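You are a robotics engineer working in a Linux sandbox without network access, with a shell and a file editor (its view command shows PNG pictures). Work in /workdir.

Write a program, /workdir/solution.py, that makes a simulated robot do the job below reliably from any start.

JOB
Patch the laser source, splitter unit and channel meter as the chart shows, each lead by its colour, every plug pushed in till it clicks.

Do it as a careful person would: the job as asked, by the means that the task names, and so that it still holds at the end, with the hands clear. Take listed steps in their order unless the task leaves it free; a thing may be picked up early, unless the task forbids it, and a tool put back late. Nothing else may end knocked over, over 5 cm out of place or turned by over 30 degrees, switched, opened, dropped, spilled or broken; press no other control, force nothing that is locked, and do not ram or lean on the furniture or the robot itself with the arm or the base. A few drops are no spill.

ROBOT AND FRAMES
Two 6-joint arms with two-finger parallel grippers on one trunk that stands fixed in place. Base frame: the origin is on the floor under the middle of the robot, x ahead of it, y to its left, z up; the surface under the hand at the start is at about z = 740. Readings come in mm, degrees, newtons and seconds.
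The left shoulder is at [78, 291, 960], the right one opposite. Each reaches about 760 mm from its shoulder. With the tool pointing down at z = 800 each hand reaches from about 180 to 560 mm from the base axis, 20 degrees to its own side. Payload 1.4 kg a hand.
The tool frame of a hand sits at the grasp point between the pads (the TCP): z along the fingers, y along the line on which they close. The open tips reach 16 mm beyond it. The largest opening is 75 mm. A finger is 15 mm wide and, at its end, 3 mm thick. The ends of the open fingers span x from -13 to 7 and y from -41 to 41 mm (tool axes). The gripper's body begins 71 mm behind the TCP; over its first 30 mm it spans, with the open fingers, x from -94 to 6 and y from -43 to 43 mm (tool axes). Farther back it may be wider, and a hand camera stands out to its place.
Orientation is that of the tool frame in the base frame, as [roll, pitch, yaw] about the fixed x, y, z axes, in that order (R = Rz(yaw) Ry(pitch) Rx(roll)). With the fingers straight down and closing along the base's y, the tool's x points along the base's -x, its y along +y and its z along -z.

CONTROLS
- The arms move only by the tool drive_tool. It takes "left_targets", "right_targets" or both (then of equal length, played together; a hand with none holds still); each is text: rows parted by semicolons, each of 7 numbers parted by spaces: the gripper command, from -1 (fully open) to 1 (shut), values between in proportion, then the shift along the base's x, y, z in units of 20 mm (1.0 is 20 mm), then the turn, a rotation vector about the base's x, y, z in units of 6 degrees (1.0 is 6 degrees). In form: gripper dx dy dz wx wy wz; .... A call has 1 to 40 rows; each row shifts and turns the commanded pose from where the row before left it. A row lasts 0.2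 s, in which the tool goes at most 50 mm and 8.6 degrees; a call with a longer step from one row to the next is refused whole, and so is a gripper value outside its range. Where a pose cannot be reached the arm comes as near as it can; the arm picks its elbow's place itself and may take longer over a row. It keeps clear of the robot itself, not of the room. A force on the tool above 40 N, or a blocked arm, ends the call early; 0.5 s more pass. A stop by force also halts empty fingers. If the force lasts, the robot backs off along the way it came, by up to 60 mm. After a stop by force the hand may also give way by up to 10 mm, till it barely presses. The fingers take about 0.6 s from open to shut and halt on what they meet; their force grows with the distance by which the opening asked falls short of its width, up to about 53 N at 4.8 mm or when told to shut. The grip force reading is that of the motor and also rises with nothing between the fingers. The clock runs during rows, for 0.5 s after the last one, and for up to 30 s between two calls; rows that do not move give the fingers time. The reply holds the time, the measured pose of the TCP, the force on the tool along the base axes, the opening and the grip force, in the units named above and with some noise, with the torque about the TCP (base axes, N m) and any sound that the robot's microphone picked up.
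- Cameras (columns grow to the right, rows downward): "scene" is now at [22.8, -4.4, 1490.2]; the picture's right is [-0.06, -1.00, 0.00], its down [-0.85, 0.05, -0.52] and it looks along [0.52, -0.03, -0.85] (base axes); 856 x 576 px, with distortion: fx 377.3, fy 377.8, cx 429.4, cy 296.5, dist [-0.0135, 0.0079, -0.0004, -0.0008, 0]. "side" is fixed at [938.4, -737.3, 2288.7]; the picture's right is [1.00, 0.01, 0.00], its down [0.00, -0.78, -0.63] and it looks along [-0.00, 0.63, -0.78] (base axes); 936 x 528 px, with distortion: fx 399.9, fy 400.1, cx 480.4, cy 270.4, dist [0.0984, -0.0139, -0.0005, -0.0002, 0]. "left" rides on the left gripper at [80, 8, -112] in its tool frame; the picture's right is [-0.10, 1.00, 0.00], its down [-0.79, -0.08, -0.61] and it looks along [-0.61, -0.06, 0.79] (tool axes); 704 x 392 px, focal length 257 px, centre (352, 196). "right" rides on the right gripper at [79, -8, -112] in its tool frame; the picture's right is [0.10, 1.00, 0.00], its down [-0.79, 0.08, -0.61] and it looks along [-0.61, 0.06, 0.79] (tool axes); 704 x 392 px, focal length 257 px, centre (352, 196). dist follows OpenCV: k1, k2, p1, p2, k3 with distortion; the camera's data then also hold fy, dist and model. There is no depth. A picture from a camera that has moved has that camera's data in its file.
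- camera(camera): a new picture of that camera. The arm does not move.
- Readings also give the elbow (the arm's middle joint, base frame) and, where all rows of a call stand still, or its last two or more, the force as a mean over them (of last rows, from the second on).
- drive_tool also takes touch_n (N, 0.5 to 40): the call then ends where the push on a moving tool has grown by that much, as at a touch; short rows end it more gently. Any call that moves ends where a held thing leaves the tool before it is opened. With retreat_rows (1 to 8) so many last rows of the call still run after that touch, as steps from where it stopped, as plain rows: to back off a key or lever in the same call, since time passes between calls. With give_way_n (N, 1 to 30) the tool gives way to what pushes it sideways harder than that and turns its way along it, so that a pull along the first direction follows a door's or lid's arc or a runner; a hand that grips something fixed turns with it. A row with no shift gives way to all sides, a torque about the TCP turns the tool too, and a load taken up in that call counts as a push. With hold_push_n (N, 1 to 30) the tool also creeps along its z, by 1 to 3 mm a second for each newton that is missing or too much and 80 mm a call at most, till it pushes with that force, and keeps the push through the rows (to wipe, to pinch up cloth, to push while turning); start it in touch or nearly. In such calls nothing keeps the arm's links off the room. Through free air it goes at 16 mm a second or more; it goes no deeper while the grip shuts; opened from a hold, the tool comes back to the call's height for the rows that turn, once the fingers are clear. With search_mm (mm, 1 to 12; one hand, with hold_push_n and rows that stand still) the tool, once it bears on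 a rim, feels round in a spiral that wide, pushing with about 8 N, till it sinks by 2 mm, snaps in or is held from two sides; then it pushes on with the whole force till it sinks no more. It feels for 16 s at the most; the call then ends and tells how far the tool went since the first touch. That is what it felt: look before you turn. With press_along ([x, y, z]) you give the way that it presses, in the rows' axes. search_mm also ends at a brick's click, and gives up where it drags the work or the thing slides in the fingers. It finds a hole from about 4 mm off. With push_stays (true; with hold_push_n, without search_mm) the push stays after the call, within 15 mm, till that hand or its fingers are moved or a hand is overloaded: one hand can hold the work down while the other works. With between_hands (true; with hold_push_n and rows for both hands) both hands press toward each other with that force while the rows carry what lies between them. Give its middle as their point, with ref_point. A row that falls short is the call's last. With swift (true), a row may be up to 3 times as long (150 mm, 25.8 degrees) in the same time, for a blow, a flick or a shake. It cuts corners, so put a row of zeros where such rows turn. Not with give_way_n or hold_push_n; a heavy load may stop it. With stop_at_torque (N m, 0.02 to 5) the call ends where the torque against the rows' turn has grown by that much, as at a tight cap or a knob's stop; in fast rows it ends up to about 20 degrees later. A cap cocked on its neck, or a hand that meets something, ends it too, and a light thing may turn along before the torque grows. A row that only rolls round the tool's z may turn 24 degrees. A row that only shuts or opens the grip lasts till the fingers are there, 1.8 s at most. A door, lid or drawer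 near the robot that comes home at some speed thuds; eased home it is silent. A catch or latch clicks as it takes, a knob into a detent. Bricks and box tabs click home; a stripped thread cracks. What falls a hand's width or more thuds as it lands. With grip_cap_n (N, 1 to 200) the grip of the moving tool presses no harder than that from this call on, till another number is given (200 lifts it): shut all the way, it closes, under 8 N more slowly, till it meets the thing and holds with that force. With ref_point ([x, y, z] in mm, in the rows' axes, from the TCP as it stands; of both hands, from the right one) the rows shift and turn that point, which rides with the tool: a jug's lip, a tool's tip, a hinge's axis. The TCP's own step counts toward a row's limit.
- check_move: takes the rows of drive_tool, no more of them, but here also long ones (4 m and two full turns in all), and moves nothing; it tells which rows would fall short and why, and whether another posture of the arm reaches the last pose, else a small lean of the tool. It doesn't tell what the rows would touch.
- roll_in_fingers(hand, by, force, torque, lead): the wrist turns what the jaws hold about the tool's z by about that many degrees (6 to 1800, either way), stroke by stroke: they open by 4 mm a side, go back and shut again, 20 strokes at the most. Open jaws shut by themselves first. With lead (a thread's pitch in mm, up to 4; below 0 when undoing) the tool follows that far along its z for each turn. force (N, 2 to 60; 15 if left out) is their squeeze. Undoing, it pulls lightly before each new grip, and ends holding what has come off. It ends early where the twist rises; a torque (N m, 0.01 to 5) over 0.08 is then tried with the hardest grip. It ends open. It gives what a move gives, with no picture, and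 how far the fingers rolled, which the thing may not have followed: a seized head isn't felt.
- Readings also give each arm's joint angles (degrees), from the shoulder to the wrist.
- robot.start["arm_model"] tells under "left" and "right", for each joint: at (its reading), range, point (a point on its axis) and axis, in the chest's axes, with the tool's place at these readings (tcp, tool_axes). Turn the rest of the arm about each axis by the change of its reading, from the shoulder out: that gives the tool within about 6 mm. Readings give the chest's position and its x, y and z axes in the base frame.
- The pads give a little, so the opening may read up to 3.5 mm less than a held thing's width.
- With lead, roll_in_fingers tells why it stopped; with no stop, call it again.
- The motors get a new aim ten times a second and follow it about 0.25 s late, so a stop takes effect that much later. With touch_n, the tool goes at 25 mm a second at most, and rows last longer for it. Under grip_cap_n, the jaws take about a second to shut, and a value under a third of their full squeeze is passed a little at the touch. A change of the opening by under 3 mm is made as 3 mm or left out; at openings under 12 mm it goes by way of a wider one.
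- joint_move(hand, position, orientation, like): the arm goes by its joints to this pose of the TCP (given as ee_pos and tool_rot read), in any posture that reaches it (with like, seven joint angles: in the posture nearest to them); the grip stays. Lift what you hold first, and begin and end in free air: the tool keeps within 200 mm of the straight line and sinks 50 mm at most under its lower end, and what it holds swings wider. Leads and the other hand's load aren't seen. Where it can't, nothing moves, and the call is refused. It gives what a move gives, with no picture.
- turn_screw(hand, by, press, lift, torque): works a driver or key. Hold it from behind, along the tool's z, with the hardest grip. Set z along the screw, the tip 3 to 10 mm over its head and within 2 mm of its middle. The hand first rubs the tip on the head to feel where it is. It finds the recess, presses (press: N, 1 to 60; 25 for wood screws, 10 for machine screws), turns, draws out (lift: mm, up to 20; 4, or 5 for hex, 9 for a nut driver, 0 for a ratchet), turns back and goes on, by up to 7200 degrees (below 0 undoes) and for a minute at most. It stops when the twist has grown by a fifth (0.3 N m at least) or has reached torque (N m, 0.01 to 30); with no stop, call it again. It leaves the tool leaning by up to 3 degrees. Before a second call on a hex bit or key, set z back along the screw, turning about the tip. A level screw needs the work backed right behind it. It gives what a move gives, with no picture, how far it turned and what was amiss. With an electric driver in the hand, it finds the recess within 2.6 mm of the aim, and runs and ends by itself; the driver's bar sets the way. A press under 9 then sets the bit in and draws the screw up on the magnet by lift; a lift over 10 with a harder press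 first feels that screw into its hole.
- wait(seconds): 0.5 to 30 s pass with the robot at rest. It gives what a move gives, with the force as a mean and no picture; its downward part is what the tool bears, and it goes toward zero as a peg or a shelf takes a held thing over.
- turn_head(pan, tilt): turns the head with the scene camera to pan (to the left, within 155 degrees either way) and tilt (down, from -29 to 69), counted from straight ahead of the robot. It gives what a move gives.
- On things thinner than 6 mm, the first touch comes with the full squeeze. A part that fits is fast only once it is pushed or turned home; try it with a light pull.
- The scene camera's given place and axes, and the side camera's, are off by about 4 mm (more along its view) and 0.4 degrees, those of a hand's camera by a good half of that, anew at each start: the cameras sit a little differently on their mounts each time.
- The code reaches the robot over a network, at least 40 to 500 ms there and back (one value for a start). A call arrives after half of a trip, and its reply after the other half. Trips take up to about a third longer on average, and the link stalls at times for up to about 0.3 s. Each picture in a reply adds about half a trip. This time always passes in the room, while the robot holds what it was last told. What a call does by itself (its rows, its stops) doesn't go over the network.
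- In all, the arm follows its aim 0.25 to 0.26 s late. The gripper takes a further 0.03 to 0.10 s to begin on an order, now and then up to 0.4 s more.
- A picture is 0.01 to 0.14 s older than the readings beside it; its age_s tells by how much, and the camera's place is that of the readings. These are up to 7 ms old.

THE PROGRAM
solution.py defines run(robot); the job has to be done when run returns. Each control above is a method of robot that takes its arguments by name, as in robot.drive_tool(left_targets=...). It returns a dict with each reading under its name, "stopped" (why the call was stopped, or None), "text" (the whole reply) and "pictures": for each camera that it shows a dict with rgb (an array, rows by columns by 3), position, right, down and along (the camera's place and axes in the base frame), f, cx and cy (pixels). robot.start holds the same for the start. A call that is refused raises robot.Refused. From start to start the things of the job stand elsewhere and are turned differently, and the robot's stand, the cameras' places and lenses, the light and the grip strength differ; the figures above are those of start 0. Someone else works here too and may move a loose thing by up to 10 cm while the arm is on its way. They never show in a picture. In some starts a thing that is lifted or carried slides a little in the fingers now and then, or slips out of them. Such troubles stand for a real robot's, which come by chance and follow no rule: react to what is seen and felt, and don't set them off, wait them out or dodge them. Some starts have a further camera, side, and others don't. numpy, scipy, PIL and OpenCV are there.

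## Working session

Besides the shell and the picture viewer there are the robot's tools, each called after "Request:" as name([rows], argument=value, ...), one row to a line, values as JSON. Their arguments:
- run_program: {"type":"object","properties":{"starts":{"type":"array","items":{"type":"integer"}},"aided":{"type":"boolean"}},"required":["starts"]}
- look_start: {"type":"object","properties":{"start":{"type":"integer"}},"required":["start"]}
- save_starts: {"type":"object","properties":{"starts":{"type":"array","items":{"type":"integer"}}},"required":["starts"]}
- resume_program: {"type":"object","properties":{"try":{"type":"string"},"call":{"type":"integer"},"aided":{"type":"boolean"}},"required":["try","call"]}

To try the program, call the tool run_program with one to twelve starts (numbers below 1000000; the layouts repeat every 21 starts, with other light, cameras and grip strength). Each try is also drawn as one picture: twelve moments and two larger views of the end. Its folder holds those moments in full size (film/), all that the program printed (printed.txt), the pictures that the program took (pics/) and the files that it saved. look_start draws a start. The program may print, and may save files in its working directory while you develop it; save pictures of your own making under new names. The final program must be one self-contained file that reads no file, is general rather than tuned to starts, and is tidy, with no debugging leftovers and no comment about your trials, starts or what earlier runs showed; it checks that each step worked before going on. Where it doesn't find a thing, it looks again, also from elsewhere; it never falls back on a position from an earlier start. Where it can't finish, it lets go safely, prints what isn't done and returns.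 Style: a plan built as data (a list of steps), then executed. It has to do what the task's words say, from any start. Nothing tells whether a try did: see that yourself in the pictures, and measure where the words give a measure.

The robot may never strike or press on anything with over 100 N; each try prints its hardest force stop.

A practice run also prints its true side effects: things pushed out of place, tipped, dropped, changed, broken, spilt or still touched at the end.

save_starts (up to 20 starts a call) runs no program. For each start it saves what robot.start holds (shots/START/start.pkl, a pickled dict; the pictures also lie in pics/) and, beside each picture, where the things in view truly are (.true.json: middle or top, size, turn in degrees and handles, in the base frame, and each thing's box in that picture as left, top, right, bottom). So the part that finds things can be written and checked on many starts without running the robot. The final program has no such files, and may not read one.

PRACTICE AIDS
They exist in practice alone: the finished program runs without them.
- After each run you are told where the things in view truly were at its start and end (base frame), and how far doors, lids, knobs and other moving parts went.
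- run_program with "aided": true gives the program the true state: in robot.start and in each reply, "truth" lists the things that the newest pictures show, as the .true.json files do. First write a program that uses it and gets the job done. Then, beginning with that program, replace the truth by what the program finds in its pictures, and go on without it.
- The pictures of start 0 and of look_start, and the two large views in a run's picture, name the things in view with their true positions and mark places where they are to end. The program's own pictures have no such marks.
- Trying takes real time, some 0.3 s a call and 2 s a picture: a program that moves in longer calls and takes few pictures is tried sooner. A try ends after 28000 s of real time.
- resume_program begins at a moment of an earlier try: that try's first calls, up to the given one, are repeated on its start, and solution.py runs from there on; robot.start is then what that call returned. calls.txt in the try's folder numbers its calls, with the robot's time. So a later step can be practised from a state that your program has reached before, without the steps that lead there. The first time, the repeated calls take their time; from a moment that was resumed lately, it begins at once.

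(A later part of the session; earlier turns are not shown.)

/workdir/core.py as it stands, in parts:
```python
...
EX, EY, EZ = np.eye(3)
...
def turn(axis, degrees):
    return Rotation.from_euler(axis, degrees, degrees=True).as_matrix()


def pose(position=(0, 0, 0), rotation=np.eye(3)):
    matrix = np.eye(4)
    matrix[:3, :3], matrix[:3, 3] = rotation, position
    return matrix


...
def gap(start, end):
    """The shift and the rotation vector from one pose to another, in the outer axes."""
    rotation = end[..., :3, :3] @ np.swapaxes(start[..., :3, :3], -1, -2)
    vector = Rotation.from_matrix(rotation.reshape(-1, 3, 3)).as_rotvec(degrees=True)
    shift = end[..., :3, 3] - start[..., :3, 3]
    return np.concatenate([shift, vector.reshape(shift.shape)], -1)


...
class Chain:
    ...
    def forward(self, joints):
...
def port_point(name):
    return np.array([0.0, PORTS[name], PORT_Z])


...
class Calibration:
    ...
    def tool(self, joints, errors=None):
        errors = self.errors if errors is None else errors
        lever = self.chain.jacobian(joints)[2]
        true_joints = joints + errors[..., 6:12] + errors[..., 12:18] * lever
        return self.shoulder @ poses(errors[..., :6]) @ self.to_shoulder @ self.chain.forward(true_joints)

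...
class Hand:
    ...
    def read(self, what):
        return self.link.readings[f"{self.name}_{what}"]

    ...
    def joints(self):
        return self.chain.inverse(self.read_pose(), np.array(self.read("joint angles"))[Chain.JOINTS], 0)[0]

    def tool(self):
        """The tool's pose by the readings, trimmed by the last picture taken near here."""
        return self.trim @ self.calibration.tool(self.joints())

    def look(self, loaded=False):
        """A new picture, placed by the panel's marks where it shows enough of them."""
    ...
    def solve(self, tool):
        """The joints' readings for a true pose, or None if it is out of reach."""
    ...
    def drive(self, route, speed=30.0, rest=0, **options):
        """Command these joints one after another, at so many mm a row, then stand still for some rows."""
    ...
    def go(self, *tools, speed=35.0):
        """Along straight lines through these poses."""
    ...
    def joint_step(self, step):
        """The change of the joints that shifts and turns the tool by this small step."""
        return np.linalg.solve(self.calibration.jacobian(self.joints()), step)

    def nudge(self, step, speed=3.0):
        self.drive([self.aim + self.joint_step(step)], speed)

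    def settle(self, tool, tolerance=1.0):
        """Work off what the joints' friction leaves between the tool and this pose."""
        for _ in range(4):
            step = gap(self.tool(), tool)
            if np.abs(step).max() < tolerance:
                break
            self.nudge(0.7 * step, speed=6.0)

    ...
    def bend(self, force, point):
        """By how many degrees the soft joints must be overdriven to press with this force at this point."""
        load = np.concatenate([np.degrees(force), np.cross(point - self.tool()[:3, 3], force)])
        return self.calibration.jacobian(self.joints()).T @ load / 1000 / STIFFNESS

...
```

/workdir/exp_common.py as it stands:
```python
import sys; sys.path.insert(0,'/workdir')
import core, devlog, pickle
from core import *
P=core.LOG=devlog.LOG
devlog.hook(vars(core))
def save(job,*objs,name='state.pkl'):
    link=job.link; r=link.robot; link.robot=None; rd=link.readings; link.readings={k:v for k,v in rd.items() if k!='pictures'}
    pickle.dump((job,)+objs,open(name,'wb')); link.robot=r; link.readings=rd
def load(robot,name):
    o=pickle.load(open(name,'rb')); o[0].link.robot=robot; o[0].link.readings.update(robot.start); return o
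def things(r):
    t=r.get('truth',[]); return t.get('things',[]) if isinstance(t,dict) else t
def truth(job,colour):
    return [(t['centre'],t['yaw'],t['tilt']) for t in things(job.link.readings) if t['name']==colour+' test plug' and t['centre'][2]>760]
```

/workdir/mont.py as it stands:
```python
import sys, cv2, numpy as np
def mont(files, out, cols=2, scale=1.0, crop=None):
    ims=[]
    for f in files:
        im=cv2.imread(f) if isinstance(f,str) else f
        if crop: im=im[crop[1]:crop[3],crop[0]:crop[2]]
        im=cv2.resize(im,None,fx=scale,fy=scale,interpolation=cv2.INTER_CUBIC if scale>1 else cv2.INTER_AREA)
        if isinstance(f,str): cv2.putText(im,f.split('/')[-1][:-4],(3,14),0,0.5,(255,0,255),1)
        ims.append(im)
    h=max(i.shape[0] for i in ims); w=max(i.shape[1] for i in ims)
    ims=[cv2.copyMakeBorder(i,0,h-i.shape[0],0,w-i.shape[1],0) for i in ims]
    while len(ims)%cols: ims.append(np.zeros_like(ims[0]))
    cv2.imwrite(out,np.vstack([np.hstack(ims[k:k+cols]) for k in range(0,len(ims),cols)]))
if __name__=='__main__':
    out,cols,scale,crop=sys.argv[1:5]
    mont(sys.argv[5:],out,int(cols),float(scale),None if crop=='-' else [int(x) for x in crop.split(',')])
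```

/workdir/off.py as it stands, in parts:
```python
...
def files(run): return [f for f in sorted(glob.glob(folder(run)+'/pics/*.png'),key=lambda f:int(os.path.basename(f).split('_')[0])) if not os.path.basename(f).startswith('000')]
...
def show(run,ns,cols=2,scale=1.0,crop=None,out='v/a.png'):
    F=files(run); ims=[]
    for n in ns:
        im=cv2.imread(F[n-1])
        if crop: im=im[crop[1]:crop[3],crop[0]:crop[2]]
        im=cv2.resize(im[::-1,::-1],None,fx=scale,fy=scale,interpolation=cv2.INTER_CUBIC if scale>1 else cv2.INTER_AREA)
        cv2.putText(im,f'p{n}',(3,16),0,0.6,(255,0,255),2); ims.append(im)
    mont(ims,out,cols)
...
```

```bash
cd /workdir && cut -c18-230 runs/021_start0/dev.txt | sed 's/  */ /g; s/\.0,/,/g'
```

```text
 == 0 0 0 cam [-11.45 1.94 0.35 0.17 -0.03 0.19]
 x -5 rd [-5.12 -0.12 -0.59 0.09 0.07 0.03] cam [-5.2 -0.4 -0.39 0.11 0.05 0.08]
 x -3 rd [-2.68 0.26 -0.25 0.19 -0.05 0.13] cam [-2.55 0.56 -0.33 0.18 -0.05 0.1 ]
 x 0 rd [-0.73 0.68 0.04 0.02 -0.05 -0.02] cam [-0.73 0.65 -0.05 0.03 0.09 0.02]
 F 2.5 rd [ 2.02 -0.38 0.76 -0.22 -0.15 -0.29] cam [ 1.11 -0.19 -0.18 -0.22 0.11 -0.09] [([479, -109, 782.0], -90, 90)] [-2.2, -0.3, -2.5] [0, 0.09, -0.01]
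 F 5.5 rd [ 3.25 -0.74 0.77 -0.14 -0.35 -0.43] cam [ 1.61 -0.21 -0.18 -0.22 0.06 -0.16] [([480, -109, 782.0], -90, 90)] [-4.9, -0.4, -0.4] [-0.02, 0.12, -0.01]
 == 0 0 0 cam [-13.8 0.85 -0.41 -0.11 0.46 0.24]
 x -5 rd [-4.03 -0.48 1.56 0.06 -0.24 -0.04] cam [-4.07 -0.61 1.4 -0.03 -0.21 -0.09]
 x -3 rd [-3.36 -0.51 0.1 -0.11 -0.21 -0.04] cam [-3.55 -0.73 0.13 -0.09 -0.2 -0.1 ]
 x 0 rd [ 0.19 -0.37 -0.23 -0.09 -0.3 -0.2 ] cam [ 0.13 -0.2 -0.2 -0.05 -0.11 -0.14]
 F 2.5 rd [ 1.77 -0.75 0.33 0.08 -0.2 -0.08] cam [ 0.97 -0.19 -0.24 0.04 0.07 0.01] [([479, -109, 782.0], -90, 90)] [-2.1, 0.5, 0.8] [0.02, 0.03, -0.03]
 F 5.5 rd [ 3.42 -1.04 1.32 0.16 -0.4 -0.32] cam [ 1.77 -0.21 -0.21 0.11 -0.01 -0.01] [([480, -109, 782.0], -90, 90)] [-1.6, 1.3, -0.6] [-0.06, 0.14, 0.02]
 F 8 rd [ 4.75 -1.24 1.13 0.16 -0.6 -0.32] cam [ 2.45 -0.2 -0.2 0.18 -0.19 0.07] [([481, -109, 782.0], -90, 91)] [-7.6, 0, -0.4] [0.02, 0.08, 0.01]
 F 10 rd [ 6.3 -1.36 1.68 0.56 -1. -0.33] cam [ 3.51 -0.19 -0.15 0.48 -0.27 0.01] [([482, -109, 782.0], -90, 91)] [-3.5, 1.4, -4.8] [0, 0.33, 0.03]
 == 0 0 12 cam [-12.89 -0.75 -1.03 -0. 0.43 0.13]
 x -5 rd [-3.06 1.95 0.7 0.16 -0.16 -0.26] cam [-3.42 1.96 1.19 0.19 -0.25 -0.26]
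 x -3 rd [-2.78 -0.06 1.25 -0.05 -0.35 -0.23] cam [-2.59 -0.08 1.03 -0.01 -0.29 -0.25]
 x 0 rd [-0.1 0.26 0.22 -0.26 -0.1 0.07] cam [-0.06 -0.02 0.1 -0.28 0.04 0.07]
 F 2.5 rd [ 1.3 -0.39 0.61 0.23 -0.2 0.12] cam [ 0.68 -0.21 -0.23 0.18 0.04 0.25] [([479, -109, 782.0], -90, 90)] [-1, 0.3, -0.2] [-0.01, 0.04, 0.08]
 F 5.5 rd [ 2.95 -0.65 1.28 0.48 -0.5 -0.1 ] cam [ 1.51 -0.19 -0.22 0.32 -0.11 0.12] [([480, -109, 782.0], -90, 90)] [-1.1, -0.1, -0.7] [-0.01, 0.13, 0.0]
 F 8 rd [ 4.29 -0.96 1.54 0.63 -0.79 -0.38] cam [ 2.09 -0.22 -0.2 0.51 -0.24 -0.07] [([480, -109, 782.0], -90, 91)] [-6.9, -1.3, -2.8] [-0.02, 0.16, 0.02]
 F 10 rd [ 5.32 -1.32 1.87 0.87 -1. -0.4 ] cam [ 2.71 -0.21 -0.22 0.73 -0.44 -0.07] [([481, -109, 782.0], -90, 91)] [-7.4, 1.1, -4.2] [-0.01, 0.09, -0.01]
 == 0 0 -12 cam [-12.24 0.16 -0.39 0.06 0.05 0.17]
 x -5 rd [-4.54 1.19 3.19 0.14 -0.24 -0.17] cam [-4.58 0.99 3.3 0.18 -0.27 -0.18]
 x -3 rd [-3.61 0.69 1.11 0.11 -0.07 -0.13] cam [-3.63 0.55 1.22 0.07 -0.11 -0.19]
 x 0 rd [-1.21 -0.93 -0.07 -0.09 -0.11 -0.31] cam [-1.12 -1.03 -0.27 -0.08 0.05 -0.29]
 F 2.5 rd [ 0.91 -1.5 1.29 -0.01 -0.22 -0.15] cam [-0.23 -0.85 0.41 0.05 0.04 0.05] [([478, -110, 783.0], -90, 90)] [-1.8, 1, -0.9] [-0.05, 0.05, -0.05]
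 F 5.5 rd [ 1.84 -0.92 1.57 0.39 -0.51 -0.15] cam [ 0.34 -0.2 -0.08 0.37 -0.17 0.16] [([479, -109, 782.0], -90, 91)] [0.2, 2.6, -5.3] [-0.11, 0.19, -0.02]
 F 8 rd [ 4.53 -1.04 1.64 0.55 -1.01 -0.43] cam [ 2.01 -0.23 -0.16 0.53 -0.42 -0.08] [([480, -109, 782.0], -90, 91)] [-4.7, 0.5, -1.9] [0.01, 0.2, 0.04]
 F 10 rd [ 5.38 -1.2 2.09 0.62 -1.31 -0.77] cam [ 2.52 -0.2 -0.15 0.62 -0.65 -0.25] [([481, -109, 782.0], -90, 91)] [-7.1, -0.5, -5.2] [0.04, 0.16, 0.01]
 == 3 0 0 cam [-12.75 -0.44 -0.71 -0.11 1.86 0.11]
 x -5 rd [-5.05 0.12 -0.25 -0.18 2.75 -0.15] cam [-5.12 0.07 -0.01 -0.17 2.7 -0.18]
 x -3 rd [-3.21 -0.21 0.69 -0.09 2.7 -0.22] cam [-3.41 -0.05 0.49 -0.07 2.74 -0.1 ]
 x 0 rd [-0.08 -0.05 -0.36 0.01 3.23 0.16] cam [ 0.05 -0.22 -0.17 0.02 3.16 0.11]
 F 2.5 rd [ 1.28 -0.3 0.19 0.1 2.93 0.02] cam [ 0.68 -0.21 -0.17 0.17 2.98 0.06] [([479, -109, 783.0], -90, 87)] [-2.3, 0, -1.3] [0.02, 0.1, -0.04]
 F 5.5 rd [ 2.96 -0.6 0.9 0.27 2.54 -0.27] cam [ 1.57 -0.2 -0.16 0.32 2.73 -0.1 ] [([480, -109, 783.0], -90, 87)] [-7.1, -1.6, -2.6] [0.02, 0.07, 0.02]
 F 8 rd [ 4.31 -0.76 1.06 0.44 2.24 -0.46] cam [ 2.29 -0.2 -0.15 0.44 2.66 -0.16] [([480, -109, 783.0], -90, 88)] [-7.4, 0, -1.6] [0, 0.12, -0.03]
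 F 10 rd [ 5.34 -1.05 1.51 0.44 2.14 -0.46] cam [ 2.57 -0.2 -0.12 0.41 2.58 -0.13] [([481, -109, 783.0], -90, 88)] [-6.8, 0.8, -3.1] [-0.1, 0.19, 0.0]
 == -3 0 0 cam [-12.62 -1.6 -1.66 0.28 -2.1 -0.15]
 x -5 rd [-3.91 0.97 1.57 -0.04 -3.09 0.12] cam [-3.99 1.85 1.91 0.01 -3.14 0.29]
 x -3 rd [-3.49 1.36 1.61 -0.06 -3.14 0.33] cam [-3.97 1.74 1.72 -0.07 -3.15 0.41]
 x 0 rd [-0.76 1.45 1.21 0.09 -3.14 0.13] cam [-0.88 1.71 1.53 0.02 -3.08 0.2 ]
 F 2.5 rd [-0.07 0.38 0.61 -0.07 -2.95 0.21] cam [-0.82 1.33 0.34 -0.1 -2.74 0.39] [([477, -108, 781.0], -90, 93)] [-3.2, -0.6, 0.0] [0.04, -0.02, -0.01]
 F 5.5 rd [ 0.95 0.49 1.54 -0.07 -3.04 0. ] cam [-0.82 1.32 0.6 -0.13 -2.64 0.32] [([477, -108, 781.0], -90, 93)] [-4.4, 0.8, 0.8] [-0.04, 0.12, -0.01]
 == -3 0 0 cam [-11.74 0.02 -0.59 0.12 -3.06 -0.1 ]
 x -5 rd [-4.95 0.79 2.58 0.05 -3.46 0.15] cam [-5.46 1.69 2.56 0.06 -3.47 0.29]
 x -3 rd [-3.29 0.82 1.42 0.15 -3.17 0.25] cam [-3.26 0.39 1.36 0.08 -3.15 0.19]
 x 0 rd [-0.28 -0.15 0.72 -0.23 -2.76 0.15] cam [-0.22 0.1 0.54 -0.13 -2.7 0.17]
 F 2.5 rd [ 1.34 -0.85 0.38 -0.16 -2.85 -0.09] cam [ 0.51 -0.21 -0.14 -0.12 -2.68 0.07] [([479, -109, 781.0], -90, 93)] [-0.7, 0.6, -0.5] [-0.02, 0.1, 0.04]
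 F 5.5 rd [ 3.07 -1.14 1.29 -0. -3.05 -0.17] cam [ 1.36 -0.24 -0.14 -0.01 -2.66 0.16] [([480, -109, 781.0], -90, 93)] [-2.5, 1.4, -2.3] [-0.11, 0.16, 0.0]
 F 8 rd [ 4.22 -1.41 1.61 0.15 -3.45 -0.35] cam [ 2.16 -0.23 -0.14 0.12 -2.99 -0.02] [([480, -109, 780.0], -90, 93)] [-8, -2.1, -3.5] [0, 0.09, 0.01]
 F 10 rd [ 5.45 -1.52 1.62 0.22 -3.65 -0.38] cam [ 2.57 -0.23 -0.12 0.24 -3. -0.01] [([481, -109, 780.0], -90, 93)] [-9.9, -0.8, -1.8] [-0.02, 0.21, 0.01]
 == 0 3 0 cam [-13.14 0.19 -0.2 0.05 -0.39 2.9 ]
 x -5 rd [-4.44 -0.05 1.4 0.05 -0.1 3. ] cam [-4.46 0.01 1.49 0.07 -0.06 3.09]
 x -3 rd [-3.86 0.5 0.79 0.07 -0.05 3.09] cam [-3.58 0.49 1.04 0.08 -0.08 3.11]
 x 0 rd [ 0.01 -0.47 0.11 0.16 0.01 3.27] cam [-0.1 -0.37 0.12 0.14 0.02 3.17]
 F 2.5 rd [ 1.76 -0.55 0.52 0. -0.09 2.95] cam [ 0.88 -0.27 -0.13 0.04 0.16 3.06] [([479, -110, 782.0], -87, 90)] [-1.2, 0.4, 0.1] [-0.02, 0.09, 0.09]
 F 5.5 rd [ 3.2 -1.03 0.75 -0.08 -0.18 2.59] cam [ 1.49 -0.27 -0.11 -0.07 0.13 2.85] [([480, -110, 782.0], -87, 90)] [-5.6, -1, -2.8] [0.04, 0.08, -0.02]
 F 8 rd [ 5.08 -1.14 1.13 0.09 -0.68 2.51] cam [ 2.53 -0.23 -0.14 0. -0.34 2.73] [([481, -110, 782.0], -87, 90)] [-7.9, -1.5, -0.9] [0, 0.05, 0.01]
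 F 10 rd [ 5.8 -1.18 1.87 0.1 -0.77 2.41] cam [ 2.79 -0.25 -0.09 0.02 -0.31 2.75] [([481, -110, 782.0], -87, 90)] [-7.7, -0.2, -2.1] [-0.01, 0.09, 0.02]
 == 0 -3 0 cam [-11.02 -0.51 0.96 0.2 0.1 -3.42]
 x -5 rd [-3.79 1.38 4.35 0.18 -0.4 -3.11] cam [-4.1 3.02 4.79 0.26 -0.52 -2.95]
 x -3 rd [-3.51 1.88 2.94 0.02 -0.41 -2.93] cam [-3.92 2.41 2.87 0.01 -0.36 -2.8 ]
 x 0 rd [-0.77 1.02 -0.69 -0.38 0.14 -2.89] cam [-0.61 0.41 -0.63 -0.46 0.25 -2.96]
 F 2.5 rd [ 1.04 -0.15 0.5 -0.37 0.14 -3.09] cam [ 0.27 -0.15 0.02 -0.43 0.5 -3.04] [([479, -107, 782.0], -93, 90)] [-2, -0.1, -1.5] [-0.03, 0.08, 0.0]
 F 5.5 rd [ 3.01 -0.57 0.97 -0.06 -0.36 -3.46] cam [ 1.46 -0.16 -0.04 -0.13 0.13 -3.24] [([480, -107, 782.0], -93, 90)] [-5.7, -1.1, -2.1] [0.01, 0.03, -0.01]
 F 8 rd [ 4.71 -0.6 1.59 0.08 -0.96 -3.54] cam [ 2.38 -0.13 -0.09 -0.03 -0.39 -3.27] [([481, -107, 782.0], -93, 91)] [-4, 0.7, -0.3] [0.02, 0.15, 0.0]
 F 10 rd [ 5.34 -1.31 1.91 0.23 -1.16 -3.62] cam [ 2.64 -0.14 -0.06 0.07 -0.33 -3.28] [([481, -107, 782.0], -93, 91)] [-6.5, 1.4, -1.9] [-0.02, 0.15, -0.05]
```

```bash
cd /workdir && cat > solution.py <<'EOF'
import sys; sys.path.insert(0,'/workdir')
from exp_common import *
def run(robot):
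    job,held=load(robot,'/workdir/runs/020_start0/state.pkl'); h=job.hands['right']
    for port in 'DCA432':
      pp=pose(port_point(port))
      rd=lambda:gap(pp,h.tool()@held)
      def cam(loaded=True): return gap(pp,h.look(loaded).tool@held)
      def T(x): return pose(port_point(port)+[x,0,0])@np.linalg.inv(held)
      def pu(base,F,dz=0): h.drive([base+h.bend(F*EX,port_point(port)+[0,0,dz])],speed=6)
      h.go(T(-25),T(-14))
      for attempt in range(4):
        h.settle(T(-12),1.5); c=cam(False)
        for x in (-8,-5,-3,-1.5,0):
            h.nudge(gap(h.tool(),T(x))*[1,.5,.5,.5,.5,.5]); r=rd()
            if x in(-5,-3): cam(False)
        base=h.aim; xs=[]
        for F in (2.5,5.5,8):
            pu(base,F); c=cam(); xs.append(c[0]); P(port,'F',F,'rd',rd()[:3],'cam',c[:3],truth(job,'red'),h.read('ft_force'))
            if F==5.5 and xs[1]<xs[0]+.3: break
        h.drive([base],speed=8); P('   relaxed',cam()[:3])
        for F in (-2,-4,-6,-8,-10):
            if rd()[0]<-2: break
            pu(base,F)
        h.aim=h.joints(); h.go(T(-25))
        if len(xs)>2: break
EOF
python3 off.py 020 22,23,24,25 2 3 240,20,460,180
```

```text
(no output)
```

Request:
resume_program(try="020_start0", call=63, aided=true)

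```text
start 0: the program ran to its end; ended at 192 s after 138 calls; force stops 0; side effects: ps red lead b is still touched; picture: runs/022_start0/film.png
truly, at the start (base frame, mm): red test lead middle [316.0, -101.0, 742.0]; red test plug middle [286.0, 126.0, 745.0], turned 7.0 degrees; red test plug middle [345.0, -327.0, 745.0], turned -173.0 degrees; yellow test lead middle [359.0, 3.0, 742.0]; yellow test plug middle [360.0, 231.0, 745.0], turned -1.0 degrees; yellow test plug middle [350.0, -225.0, 745.0], turned 179.0 degrees; blue test lead middle [351.0, 94.0, 743.0]; blue test plug middle [324.0, 320.0, 745.0], turned 7.0 degrees; blue test plug middle [381.0, -130.0, 745.0], turned -180.0 degrees; green test lead middle [462.0, 110.0, 742.0]; green test plug middle [499.0, 335.0, 745.0], turned -9.0 degrees; green test plug middle [425.0, -115.0, 745.0], turned 176.0 degrees; orange test lead middle [435.0, 103.0, 743.0]; orange test plug middle [386.0, 327.0, 745.0], turned 12.0 degrees; orange test plug middle [482.0, -121.0, 745.0], turned -170.0 degrees
truly, at the end (base frame, mm): red test lead middle [327.0, -5.0, 748.0]; red test plug middle [286.0, 116.0, 745.0], turned -13.0 degrees; red test plug middle [446.0, 69.0, 770.0], turned -90.0 degrees; yellow test lead middle [359.0, 3.0, 742.0]; yellow test plug middle [360.0, 231.0, 745.0], turned -1.0 degrees; yellow test plug middle [350.0, -225.0, 745.0], turned 179.0 degrees; blue test lead middle [351.0, 94.0, 743.0]; blue test plug middle [324.0, 320.0, 745.0], turned 7.0 degrees; blue test plug middle [381.0, -130.0, 745.0], turned -180.0 degrees; green test lead middle [462.0, 110.0, 742.0]; green test plug middle [499.0, 335.0, 745.0], turned -9.0 degrees; green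 test plug middle [425.0, -115.0, 745.0], turned 176.0 degrees; orange test lead middle [435.0, 103.0, 743.0]; orange test plug middle [386.0, 327.0, 745.0], turned 12.0 degrees; orange test plug middle [482.0, -121.0, 745.0], turned -170.0 degrees; patch chart middle [841.0, 68.0, 873.0], turned -92.0 degrees
```

```bash
cd /workdir && cut -c18-230 runs/022_start0/dev.txt | sed 's/  */ /g; s/\.0,/,/g'
```

```text
 D F 2.5 rd [ 1.36 -0.34 0.64] cam [ 0.39 -0.39 0.09] [([479, -185, 782.0], -90, 90)] [-2.5, -0.6, 1.2]
 D F 5.5 rd [ 2.8 -0.84 1.11] cam [ 1.06 -0.37 0.06] [([480, -185, 782.0], -90, 90)] [-3.9, 0.1, -1.0]
 D F 8 rd [ 4.76 -1. 1.96] cam [ 2.05 -0.35 0.08] [([481, -185, 782.0], -90, 90)] [-4.4, 1.1, -0.7]
 relaxed [ 2.12 -0.35 0.03]
 C F 2.5 rd [ 1.77 -0.5 0.73] cam [ 0.92 -0.2 -0.09] [([479, -147, 782.0], -90, 90)] [-4.1, -0.7, -0.1]
 C F 5.5 rd [ 3.42 -0.71 1.19] cam [ 1.9 -0.19 -0.12] [([480, -147, 782.0], -90, 91)] [-7, -0.8, -0.4]
 C F 8 rd [ 4.23 -0.96 1.65] cam [ 2.24 -0.19 -0.06] [([480, -147, 782.0], -90, 91)] [-7.3, 0, -1.1]
 relaxed [ 2.3 -0.19 -0.1 ]
 A F 2.5 rd [ 1.73 -0.6 0.46] cam [ 0.65 -0.21 -0.09] [([479, -71, 782.0], -90, 90)] [-2.2, 0.9, -1.5]
 A F 5.5 rd [ 2.97 -1.24 0.86] cam [ 1.44 -0.23 -0.07] [([480, -71, 782.0], -90, 90)] [-5.2, -0.2, -1.4]
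 A F 8 rd [ 4.96 -1.52 1.2 ] cam [ 2.65 -0.22 -0.14] [([481, -71, 782.0], -90, 91)] [-8.5, -0.3, -0.5]
 relaxed [ 2.69 -0.21 -0.13]
 4 F 2.5 rd [ 1.93 -0.77 1. ] cam [ 1.06 -0.21 -0.13] [([479, -1, 782.0], -90, 90)] [-2.1, 1, 0.2]
 4 F 5.5 rd [ 3.61 -1.14 1.2 ] cam [ 1.86 -0.2 -0.14] [([480, -1, 782.0], -90, 90)] [-2.2, 1.7, -0.5]
 4 F 8 rd [ 5.05 -1.49 1.6 ] cam [ 2.38 -0.2 -0.09] [([481, -1, 782.0], -90, 90)] [-5.5, 0.6, -1.0]
 relaxed [ 2.41 -0.2 -0.12]
 3 F 2.5 rd [ 1.6 -0.3 0.26] cam [ 0.65 -0.2 -0.08] [([479, 37, 782.0], -90, 90)] [-2, 0.5, 0.7]
 3 F 5.5 rd [ 3.88 -0.89 0.76] cam [ 1.78 -0.18 -0.12] [([480, 37, 782.0], -90, 91)] [-3.5, 0.8, 0.3]
 3 F 8 rd [ 5.13 -1.15 1.02] cam [ 2.39 -0.17 -0.08] [([481, 37, 782.0], -90, 91)] [-8.1, -0.6, -1.3]
 relaxed [ 2.4 -0.18 -0.11]
 2 F 2.5 rd [ 1.34 -1.5 1.37] cam [-0.41 0.13 0.47] [([478, 75, 782.0], -90, 90)] [1.3, 4.1, -0.9]
 2 F 5.5 rd [ 4.42 -2.21 0.78] cam [ 1.58 -0.15 -0.06] [([480, 75, 782.0], -90, 91)] [-4, 1.5, -0.2]
 2 F 8 rd [ 6.08 -2.6 0.79] cam [ 2.5 -0.12 -0.1 ] [([481, 75, 781.0], -90, 91)] [-4.4, 3.7, 1.3]
 relaxed [ 2.53 -0.13 -0.09]
```

View /workdir/v/a.png

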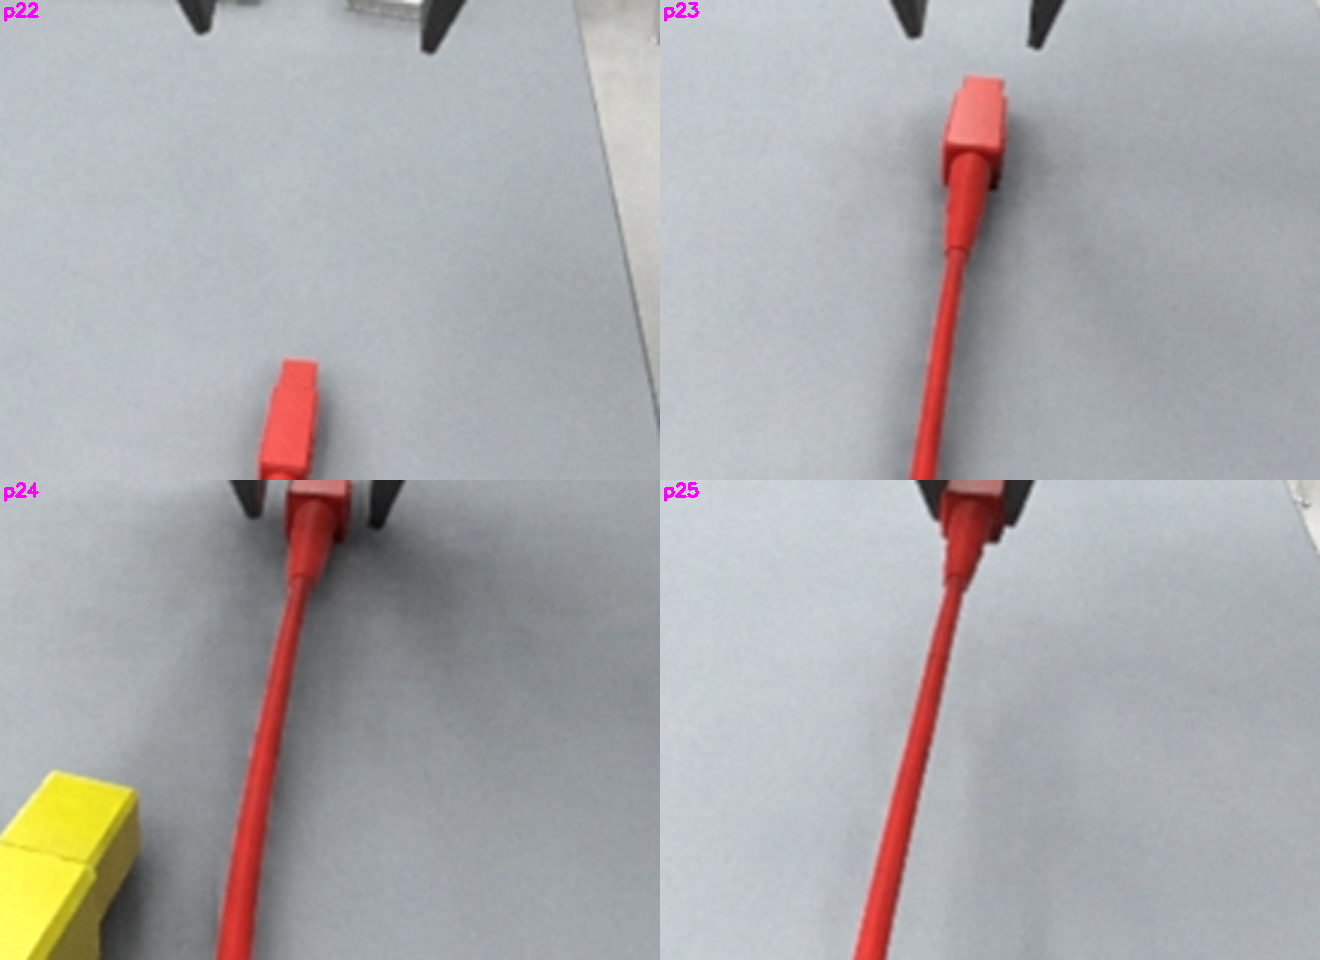

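```bash
cd /workdir && cat > solution.py <<'EOF'
import sys; sys.path.insert(0,'/workdir')
from exp_common import *
def run(robot):
    job,held=load(robot,'/workdir/runs/020_start0/state.pkl'); h=job.hands['right']
    port='B'
    pp=pose(port_point(port))
    rd=lambda:gap(pp,h.tool()@held)
    def cam(loaded=True): return gap(pp,h.look(loaded).tool@held)
    def T(x): return pose(port_point(port)+[x,0,0])@np.linalg.inv(held)
    def pu(base,F,dz=0): h.drive([base+h.bend(F*EX,port_point(port)+[0,0,dz])],speed=6)
    h.settle(T(-12),1.5); c=cam(False)
    for x in (-8,-5,-3,-1.5,0):
        h.nudge(gap(h.tool(),T(x))*[1,.5,.5,.5,.5,.5]); r=rd()
        if x in(-5,-3): cam(False)
    base=h.aim
    for F in (2.5,5.5,8): pu(base,F); P(F,cam())
    h.drive([base],speed=8); P(h.joints(),h.bend(30*EX,port_point(port)))
    for F in (12,16,20,24,28,32,36):
        b=base+h.joint_step([rd()[0],0,0,0,0,0]); top=b+h.bend(F*EX,port_point(port))
        try: h.drive([top,top,top,top,b],speed=18)
        except Trouble as t: P(t)
        P(F,'rd',rd(),'cam',cam(),truth(job,'red'),job.link.clicks,h.read('opening'))
        if job.link.clicks: break
EOF
```

```text
(no output)
```

Request:
resume_program(try="020_start0", call=63, aided=true)

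```text
start 0: the program ran to its end; ended at 111 s after 27 calls; force stops 0; side effects: ps red lead b is still touched; picture: runs/023_start0/film.png
truly, at the start (base frame, mm): red test lead middle [316.0, -101.0, 742.0]; red test plug middle [286.0, 126.0, 745.0], turned 7.0 degrees; red test plug middle [345.0, -327.0, 745.0], turned -173.0 degrees; yellow test lead middle [359.0, 3.0, 742.0]; yellow test plug middle [360.0, 231.0, 745.0], turned -1.0 degrees; yellow test plug middle [350.0, -225.0, 745.0], turned 179.0 degrees; blue test lead middle [351.0, 94.0, 743.0]; blue test plug middle [324.0, 320.0, 745.0], turned 7.0 degrees; blue test plug middle [381.0, -130.0, 745.0], turned -180.0 degrees; green test lead middle [462.0, 110.0, 742.0]; green test plug middle [499.0, 335.0, 745.0], turned -9.0 degrees; green test plug middle [425.0, -115.0, 745.0], turned 176.0 degrees; orange test lead middle [435.0, 103.0, 743.0]; orange test plug middle [386.0, 327.0, 745.0], turned 12.0 degrees; orange test plug middle [482.0, -121.0, 745.0], turned -170.0 degrees
truly, at the end (base frame, mm): red test lead middle [340.0, -75.0, 750.0]; red test plug middle [288.0, 114.0, 745.0], turned 6.0 degrees; red test plug middle [488.0, -109.0, 782.0], turned -90.0 degrees; yellow test lead middle [359.0, 3.0, 742.0]; yellow test plug middle [360.0, 231.0, 745.0], turned -1.0 degrees; yellow test plug middle [350.0, -225.0, 745.0], turned 179.0 degrees; blue test lead middle [351.0, 94.0, 743.0]; blue test plug middle [324.0, 320.0, 745.0], turned 7.0 degrees; blue test plug middle [381.0, -130.0, 745.0], turned -180.0 degrees; green test lead middle [462.0, 110.0, 742.0]; green test plug middle [499.0, 335.0, 745.0], turned -9.0 degrees; green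 test plug middle [425.0, -115.0, 745.0], turned 176.0 degrees; orange test lead middle [435.0, 103.0, 743.0]; orange test plug middle [386.0, 327.0, 745.0], turned 12.0 degrees; orange test plug middle [482.0, -121.0, 745.0], turned -170.0 degrees; patch chart middle [841.0, 68.0, 873.0], turned -92.0 degrees
```

```bash
cd /workdir && cut -c1-250 runs/023_start0/dev.txt | sed 's/  */ /g; s/\.0,/,/g'
```

```text
[ 12 p 4 82] 2.5 [ 0.88 -0.2 -0.18 -0.07 0.18 -0.08]
[ 14 p 5 84] 5.5 [ 1.85 -0.21 -0.2 -0.13 0.06 -0.11]
[ 16 p 6 85] 8 [ 2.44 -0.18 -0.18 0.02 -0.11 -0.22]
[ 17 p 6 88] [ 28.26 36.06 106. 6.85 106.99 24.58] [ -4.16 -3.33 -7.39 -35.27 12.02 -0.02]
[ 19 p 7 91] 12 rd [ 4.04 0.42 -0.25 -0.01 -0.23 -0.14] cam [ 4.35 -0.18 -0.21 -0.06 -0. -0.14] [([483, -109, 782.0], -90, 91)] 0 10.2
[ 21 p 8 96] 16 rd [ 4.86 0.48 -0.3 -0.09 -0.34 0.01] cam [ 5.12 -0.2 -0.21 -0.09 -0.13 0.01] [([483, -109, 782.0], -90, 91)] 0 10.2
[ 23 p 9 101] 20 rd [ 5.42 0.91 0.12 -0.17 -0.04 0.05] cam [ 5.74 -0.19 -0.23 -0.2 0.22 0.03] [([484, -109, 782.0], -90, 90)] 0 10.2
[ 25 p 10 107] 24 rd [ 6.55 -0.09 0.09 -0.17 -0.14 0.05] cam [ 6.43 -0.19 -0.21 -0.17 0.1 0.1 ] [([485, -109, 782.0], -90, 90)] 0 10.2
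[ 26 p 10 110] the right arm stopped: stopped in row 15 (right hand): the arm was blocked; the commanded pose is now the measured one
[ 27 p 11 110] 28 rd [10.48 -0.62 0.13 0.72 -0.45 -0.01] cam [10.34 -0.21 -0.17 0.79 -0.26 0.1 ] [([488, -109, 782.0], -90, 91)] 1 10.2
```

```bash
cd /workdir && cat > solution.py <<'EOF'
import sys; sys.path.insert(0,'/workdir')
from exp_common import *
def run(robot):
    job,held=load(robot,'/workdir/runs/020_start0/state.pkl'); h=job.hands['right']
    port='B'
    pp=pose(port_point(port))
    rd=lambda:gap(pp,h.tool()@held)
    def cam(loaded=True): return gap(pp,h.look(loaded).tool@held)
    def T(x): return pose(port_point(port)+[x,0,0])@np.linalg.inv(held)
    def pu(base,F): h.drive([base+h.bend(F*EX,port_point(port))],speed=6)
    def stroke(base,F,speed=18,hold=3):
        top=base+h.bend(np.array(F,float),port_point(port))
        try: h.drive([top]*(hold+1)+[base],speed=speed)
        except Trouble as t: P(t, np.linalg.norm(gap(*h.chain.forward(np.array([base,top])))[:3])/speed, top-base)
    V=[(0,0),(0,-4),(0,4),(4,0),(-4,0),(0,0)]
    for k,(fy,fz) in enumerate(V):
      for attempt in range(4):
        h.settle(T(-12),1.5); c=cam(False)
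        for x in (-8,-5,-3,-1.5,0):
            h.nudge(gap(h.tool(),T(x))*[1,.5,.5,.5,.5,.5]); r=rd()
            if x in(-5,-3): cam(False)
        base=h.aim; stroke(base,[6,0,0],8); c=cam()
        if c[0]>0.5: break
        h.go(T(-14))
      b=base+h.joint_step([2,0,0,0,0,0]); stroke(b,[12,fy,fz],12); P(fy,fz,c[:3],cam(),truth(job,'red'))
      if k==len(V)-1: break
      for F in (-3,-6,-8,-10,-12):
            if rd()[0]<-2: break
            pu(base,F)
      h.aim=h.joints(); h.go(T(-25),T(-12))
    b=h.solve(T(10))
    for F,sp,hold in (([30,0,0],18,0),([36,0,0],18,0),([36,0,0],35,0),([36,0,-8],18,0),([30,0,-8],18,2)):
        stroke(b,F,sp,hold); P(F,sp,hold,'rd',rd(),'cam',cam(),truth(job,'red'),job.link.clicks,h.read('opening')); h.drive([b],speed=8)
EOF
```

```text
(no output)
```

Request:
resume_program(try="020_start0", call=63, aided=true)

```text
start 0: the program ran to its end; ended at 287 s after 174 calls; force stops 0; side effects: ps red lead b is still touched; picture: runs/024_start0/film.png
truly, at the start (base frame, mm): red test lead middle [316.0, -101.0, 742.0]; red test plug middle [286.0, 126.0, 745.0], turned 7.0 degrees; red test plug middle [345.0, -327.0, 745.0], turned -173.0 degrees; yellow test lead middle [359.0, 3.0, 742.0]; yellow test plug middle [360.0, 231.0, 745.0], turned -1.0 degrees; yellow test plug middle [350.0, -225.0, 745.0], turned 179.0 degrees; blue test lead middle [351.0, 94.0, 743.0]; blue test plug middle [324.0, 320.0, 745.0], turned 7.0 degrees; blue test plug middle [381.0, -130.0, 745.0], turned -180.0 degrees; green test lead middle [462.0, 110.0, 742.0]; green test plug middle [499.0, 335.0, 745.0], turned -9.0 degrees; green test plug middle [425.0, -115.0, 745.0], turned 176.0 degrees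; orange test lead middle [435.0, 103.0, 743.0]; orange test plug middle [386.0, 327.0, 745.0], turned 12.0 degrees; orange test plug middle [482.0, -121.0, 745.0], turned -170.0 degrees
truly, at the end (base frame, mm): red test lead middle [324.0, -71.0, 752.0]; red test plug middle [288.0, 114.0, 745.0], turned 6.0 degrees; red test plug middle [482.0, -109.0, 784.0], turned -90.0 degrees; yellow test lead middle [359.0, 3.0, 742.0]; yellow test plug middle [360.0, 231.0, 745.0], turned -1.0 degrees; yellow test plug middle [350.0, -225.0, 745.0], turned 179.0 degrees; blue test lead middle [351.0, 94.0, 743.0]; blue test plug middle [324.0, 320.0, 745.0], turned 7.0 degrees; blue test plug middle [381.0, -130.0, 745.0], turned -180.0 degrees; green test lead middle [461.0, 110.0, 742.0]; green test plug middle [499.0, 335.0, 745.0], turned -9.0 degrees; green test plug middle [422.0, -115.0, 745.0], turned 176.0 degrees; orange test lead middle [435.0, 103.0, 743.0]; orange test plug middle [386.0, 327.0, 745.0], turned 12.0 degrees; orange test plug middle [482.0, -121.0, 745.0], turned -170.0 degrees; patch chart middle [841.0, 68.0, 873.0], turned -92.0 degrees
```

```bash
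cd /workdir && cut -c1-250 runs/024_start0/dev.txt | sed 's/  */ /g; s/\.0,/,/g'
```

```text
[ 14 p 5 89] 0 0 [ 1.94 -0.2 -0.22] [ 4.18 -0.18 -0.19 -0.09 0.2 -0.18] [([482, -109, 782.0], -90, 90)]
[ 34 p 10 111] 0 -4 [ 1.63 -0.22 -0.22] [ 2.89 -0.2 -0.23 0.1 0.22 -0.18] [([481, -109, 782.0], -90, 90)]
[ 53 p 15 134] 0 4 [ 1.51 -0.21 -0.25] [ 4.25 -0.19 -0.2 0.32 -0.03 0.1 ] [([482, -109, 782.0], -90, 91)]
[ 74 p 20 160] 4 0 [ 1.35 -0.22 -0.2 ] [ 2.23 -0.19 -0.21 0.09 0.6 0.09] [([480, -109, 782.0], -90, 90)]
[ 94 p 25 184] -4 0 [ 0.98 -0.21 -0.34] [ 1.45 -0.24 -0.32 0.29 0.75 0.1 ] [([480, -109, 782.0], -90, 89)]
[ 159 p 42 254] 0 0 [ 0.95 -0.22 -0.37] [ 1.34 -0.23 -0.38 0.42 0.67 0.4 ] [([480, -109, 782.0], -90, 89)]
[ 161 p 43 259] [30, 0, 0] 18 0 rd [-1.38 2.67 -2.39 0.97 1.86 1.18] cam [ 2.02 -0.18 -0.29 1. 1.41 0.61] [([480, -109, 783.0], -89, 88)] 0 10.2
[ 164 p 44 267] [36, 0, 0] 18 0 rd [-0.23 3.14 -1.79 0.3 2.46 1.12] cam [ 2.68 -0.15 0.38 0.25 1.91 0.53] [([481, -109, 784.0], -89, 86)] 0 10.2
[ 167 p 45 272] [36, 0, 0] 35 0 rd [ 0.12 3.27 -0.66 0.72 2.06 1. ] cam [ 3.08 -0.15 0.93 0.58 1.64 0.38] [([481, -109, 784.0], -90, 85)] 0 10.4
[ 170 p 46 280] [36, 0, -8] 18 0 rd [ 1.25 2.94 -0.73 0.47 1.96 1.04] cam [ 3.85 -0.18 0.91 0.4 1.58 0.42] [([482, -109, 784.0], -90, 85)] 0 10.2
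[ 173 p 47 286] [30, 0, -8] 18 2 rd [ 0.95 2.85 -1.2 0.47 1.37 0.94] cam [ 3.97 -0.18 0.89 0.41 0.96 0.33] [([482, -109, 784.0], -90, 86)] 0 10.2
```

```bash
cd /workdir && ls runs/024_start0/pics | wc -l && python3 - <<'EOF'
from off import *
F=files('024'); print(len(F),F[0],F[-1])
n=len(F); show('024',[n-42,n-32,n-22,n-5,n-2,n],3,3.2,(290,90,420,210))
EOF
```

```text
96
48 /workdir/runs/024_start0/pics/076_right.png /workdir/runs/024_start0/pics/270_right.png
```

View /workdir/v/a.png

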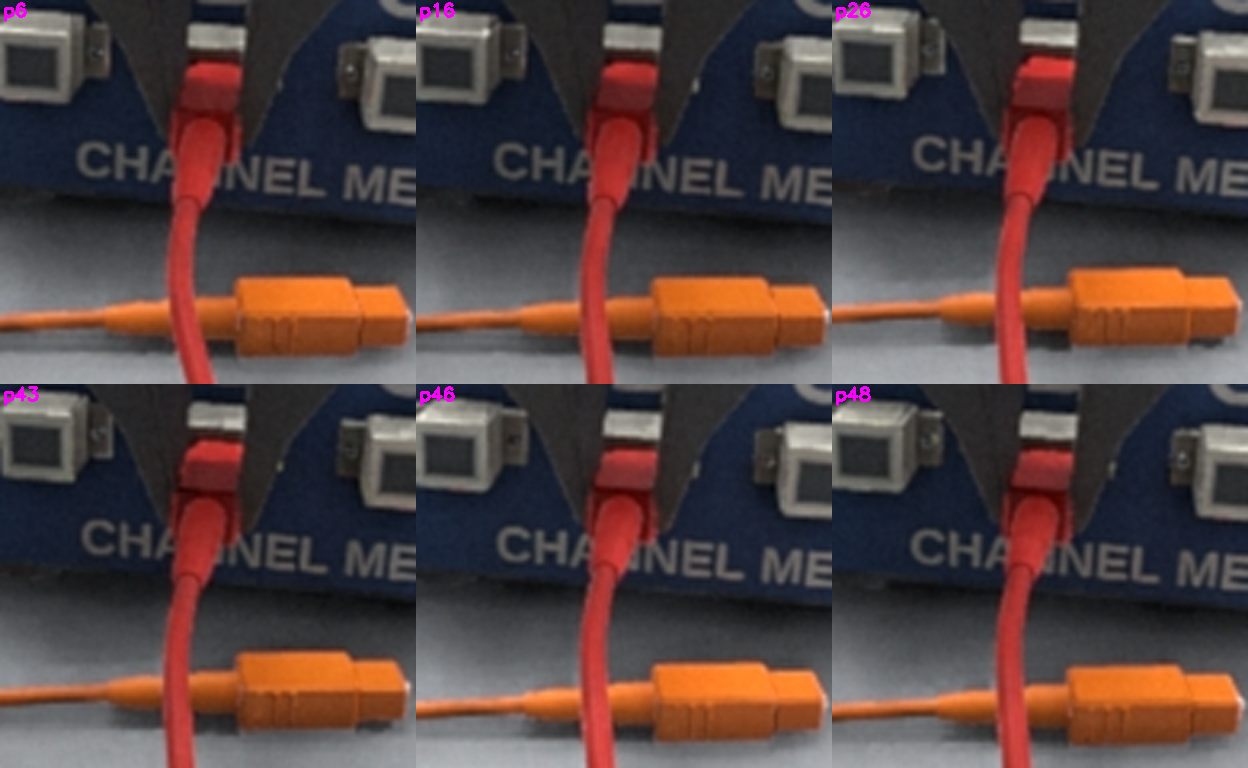

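```bash
cd /workdir && cat > solution.py <<'EOF'
import sys; sys.path.insert(0,'/workdir')
from exp_common import *
def run(robot):
    job,held=load(robot,'/workdir/runs/020_start0/state.pkl'); h=job.hands['right']
    port='B'
    pp=pose(port_point(port))
    rd=lambda:gap(pp,h.tool()@held)
    def cam(loaded=True): return gap(pp,h.look(loaded).tool@held)
    def pu(base,F): h.drive([base+h.bend(F*EX,port_point(port))],speed=6)
    def stroke(base,F,speed=18,hold=3):
        top=base+h.bend(np.array(F,float),port_point(port))
        try: h.drive([top]*(hold+1)+[base],speed=speed)
        except Trouble as t: P(t)
    for roll in (0,2,-2,4,-4,1,-1,0):
      def T(x): return pose(port_point(port)+[x,0,0],turn('x',roll))@np.linalg.inv(held)
      for attempt in range(3):
        h.settle(T(-12),1.0); c=cam(False)
        for x in (-8,-5,-3,-1.5,0):
            h.nudge(gap(h.tool(),T(x))*[1,.5,.5,.5,.5,.5]); r=rd()
            if x in(-5,-3): c0=cam(False)
        base=h.aim; stroke(base,[5,0,0],8); c=cam()
        if c[0]>0: break
        P('   miss',roll,c); h.go(T(-14))
      stroke(base,[9,0,0],12); P(roll,c0[3:],c,cam(),truth(job,'red'))
      for F in (-3,-6,-8,-10,-12):
            if rd()[0]<-2: break
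            pu(base,F)
      P('   out at',F)
      h.aim=h.joints(); h.go(T(-25),T(-12))
EOF
```

```text
(no output)
```

Request:
resume_program(try="020_start0", call=63, aided=true)

```text
start 0: the program ran to its end; ended at 275 s after 199 calls; force stops 0; side effects: ps red lead b is still touched; picture: runs/025_start0/film.png
truly, at the start (base frame, mm): red test lead middle [316.0, -101.0, 742.0]; red test plug middle [286.0, 126.0, 745.0], turned 7.0 degrees; red test plug middle [345.0, -327.0, 745.0], turned -173.0 degrees; yellow test lead middle [359.0, 3.0, 742.0]; yellow test plug middle [360.0, 231.0, 745.0], turned -1.0 degrees; yellow test plug middle [350.0, -225.0, 745.0], turned 179.0 degrees; blue test lead middle [351.0, 94.0, 743.0]; blue test plug middle [324.0, 320.0, 745.0], turned 7.0 degrees; blue test plug middle [381.0, -130.0, 745.0], turned -180.0 degrees; green test lead middle [462.0, 110.0, 742.0]; green test plug middle [499.0, 335.0, 745.0], turned -9.0 degrees; green test plug middle [425.0, -115.0, 745.0], turned 176.0 degrees; orange test lead middle [435.0, 103.0, 743.0]; orange test plug middle [386.0, 327.0, 745.0], turned 12.0 degrees; orange test plug middle [482.0, -121.0, 745.0], turned -170.0 degrees
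truly, at the end (base frame, mm): red test lead middle [317.0, -73.0, 750.0]; red test plug middle [288.0, 114.0, 745.0], turned 7.0 degrees; red test plug middle [461.0, -106.0, 782.0], turned -90.0 degrees; yellow test lead middle [359.0, 3.0, 742.0]; yellow test plug middle [360.0, 231.0, 745.0], turned -1.0 degrees; yellow test plug middle [350.0, -225.0, 745.0], turned 179.0 degrees; blue test lead middle [351.0, 94.0, 743.0]; blue test plug middle [324.0, 320.0, 745.0], turned 7.0 degrees; blue test plug middle [381.0, -130.0, 745.0], turned -180.0 degrees; green test lead middle [462.0, 110.0, 742.0]; green test plug middle [499.0, 335.0, 745.0], turned -9.0 degrees; green test plug middle [424.0, -115.0, 745.0], turned 176.0 degrees; orange test lead middle [435.0, 103.0, 743.0]; orange test plug middle [386.0, 327.0, 745.0], turned 12.0 degrees; orange test plug middle [482.0, -121.0, 745.0], turned -170.0 degrees; patch chart middle [841.0, 68.0, 873.0], turned -92.0 degrees
```

```bash
cd /workdir && cut -c1-250 runs/025_start0/dev.txt | sed 's/  */ /g; s/\.0,/,/g'
```

```text
[ 14 p 5 88] 0 [ 0.07 -0.14 0.02] [ 1.49 -0.21 -0.21 -0.06 0.17 -0.13] [ 2.67 -0.19 -0.18 -0.2 0.18 -0.18] [([481, -109, 782.0], -90, 90)]
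[ 16 p 5 91] out at -8
[ 31 p 10 106] 2 [ 2.26 -0.47 -0.19] [ 1.29 -0.19 -0.17 2.23 -0.03 0.08] [ 2.04 -0.19 -0.16 2.16 -0.02 0.02] [([480, -109, 782.0], -90, 91)]
[ 34 p 10 111] out at -10
[ 51 p 15 128] -2 [-2.2 -0.09 0.14] [ 1.55 -0.23 -0.21 -2.11 0.05 -0.12] [ 2.76 -0.2 -0.18 -2.1 -0.2 -0.2 ] [([481, -109, 782.0], -90, 91)]
[ 54 p 15 132] out at -10
[ 69 p 19 146] miss 4 [-0.63 -0.83 -0.41 4.17 0.47 0.27]
[ 86 p 24 165] 4 [ 3.95 -0.4 -0.19] [ 0.01 -0.16 -0.42 3.96 0.58 0.52] [ 0. -0.16 -0.42 4.21 0.46 0.43] [([478, -109, 782.0], -90, 90)]
[ 87 p 24 167] out at -6
[ 101 p 28 179] miss -4 [-0.11 -0.27 -0.37 -4.36 0.2 0.07]
[ 116 p 32 191] miss -4 [-0.73 -1.13 -0.58 -4.25 0.33 0.26]
[ 132 p 37 206] -4 [-3.96 -0.32 0.14] [ 0.01 -0.3 -0.49 -4.02 0.16 0.1 ] [ 0.01 -0.31 -0.49 -4.07 0.48 0.1 ] [([478, -109, 782.0], -90, 90)]
[ 133 p 37 208] out at -6
[ 146 p 41 220] miss 1 [-0.6 0.37 0.41 1.43 0.08 0.35]
[ 162 p 46 236] 1 [ 0.93 -0.13 -0.16] [ 1.34 -0.23 -0.48 1. 0.42 0.19] [ 2.2 -0.23 -0.46 0.92 0.32 0.27] [([480, -109, 782.0], -90, 90)]
[ 164 p 46 239] out at -8
[ 179 p 51 254] -1 [-0.98 0.04 0.14] [ 1.08 -0.26 -0.47 -1.12 -0.12 0.12] [ 2.19 -0.26 -0.45 -0.93 -0.26 -0.02] [([480, -109, 782.0], -90, 91)]
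[ 181 p 51 257] out at -8
[ 196 p 56 271] 0 [ 0.21 -0.16 -0.13] [ 0.91 -0.26 -0.45 0.14 0.01 0.15] [ 2.17 -0.25 -0.43 0.04 -0.05 0.07] [([480, -109, 782.0], -90, 91)]
[ 198 p 56 274] out at -8
```

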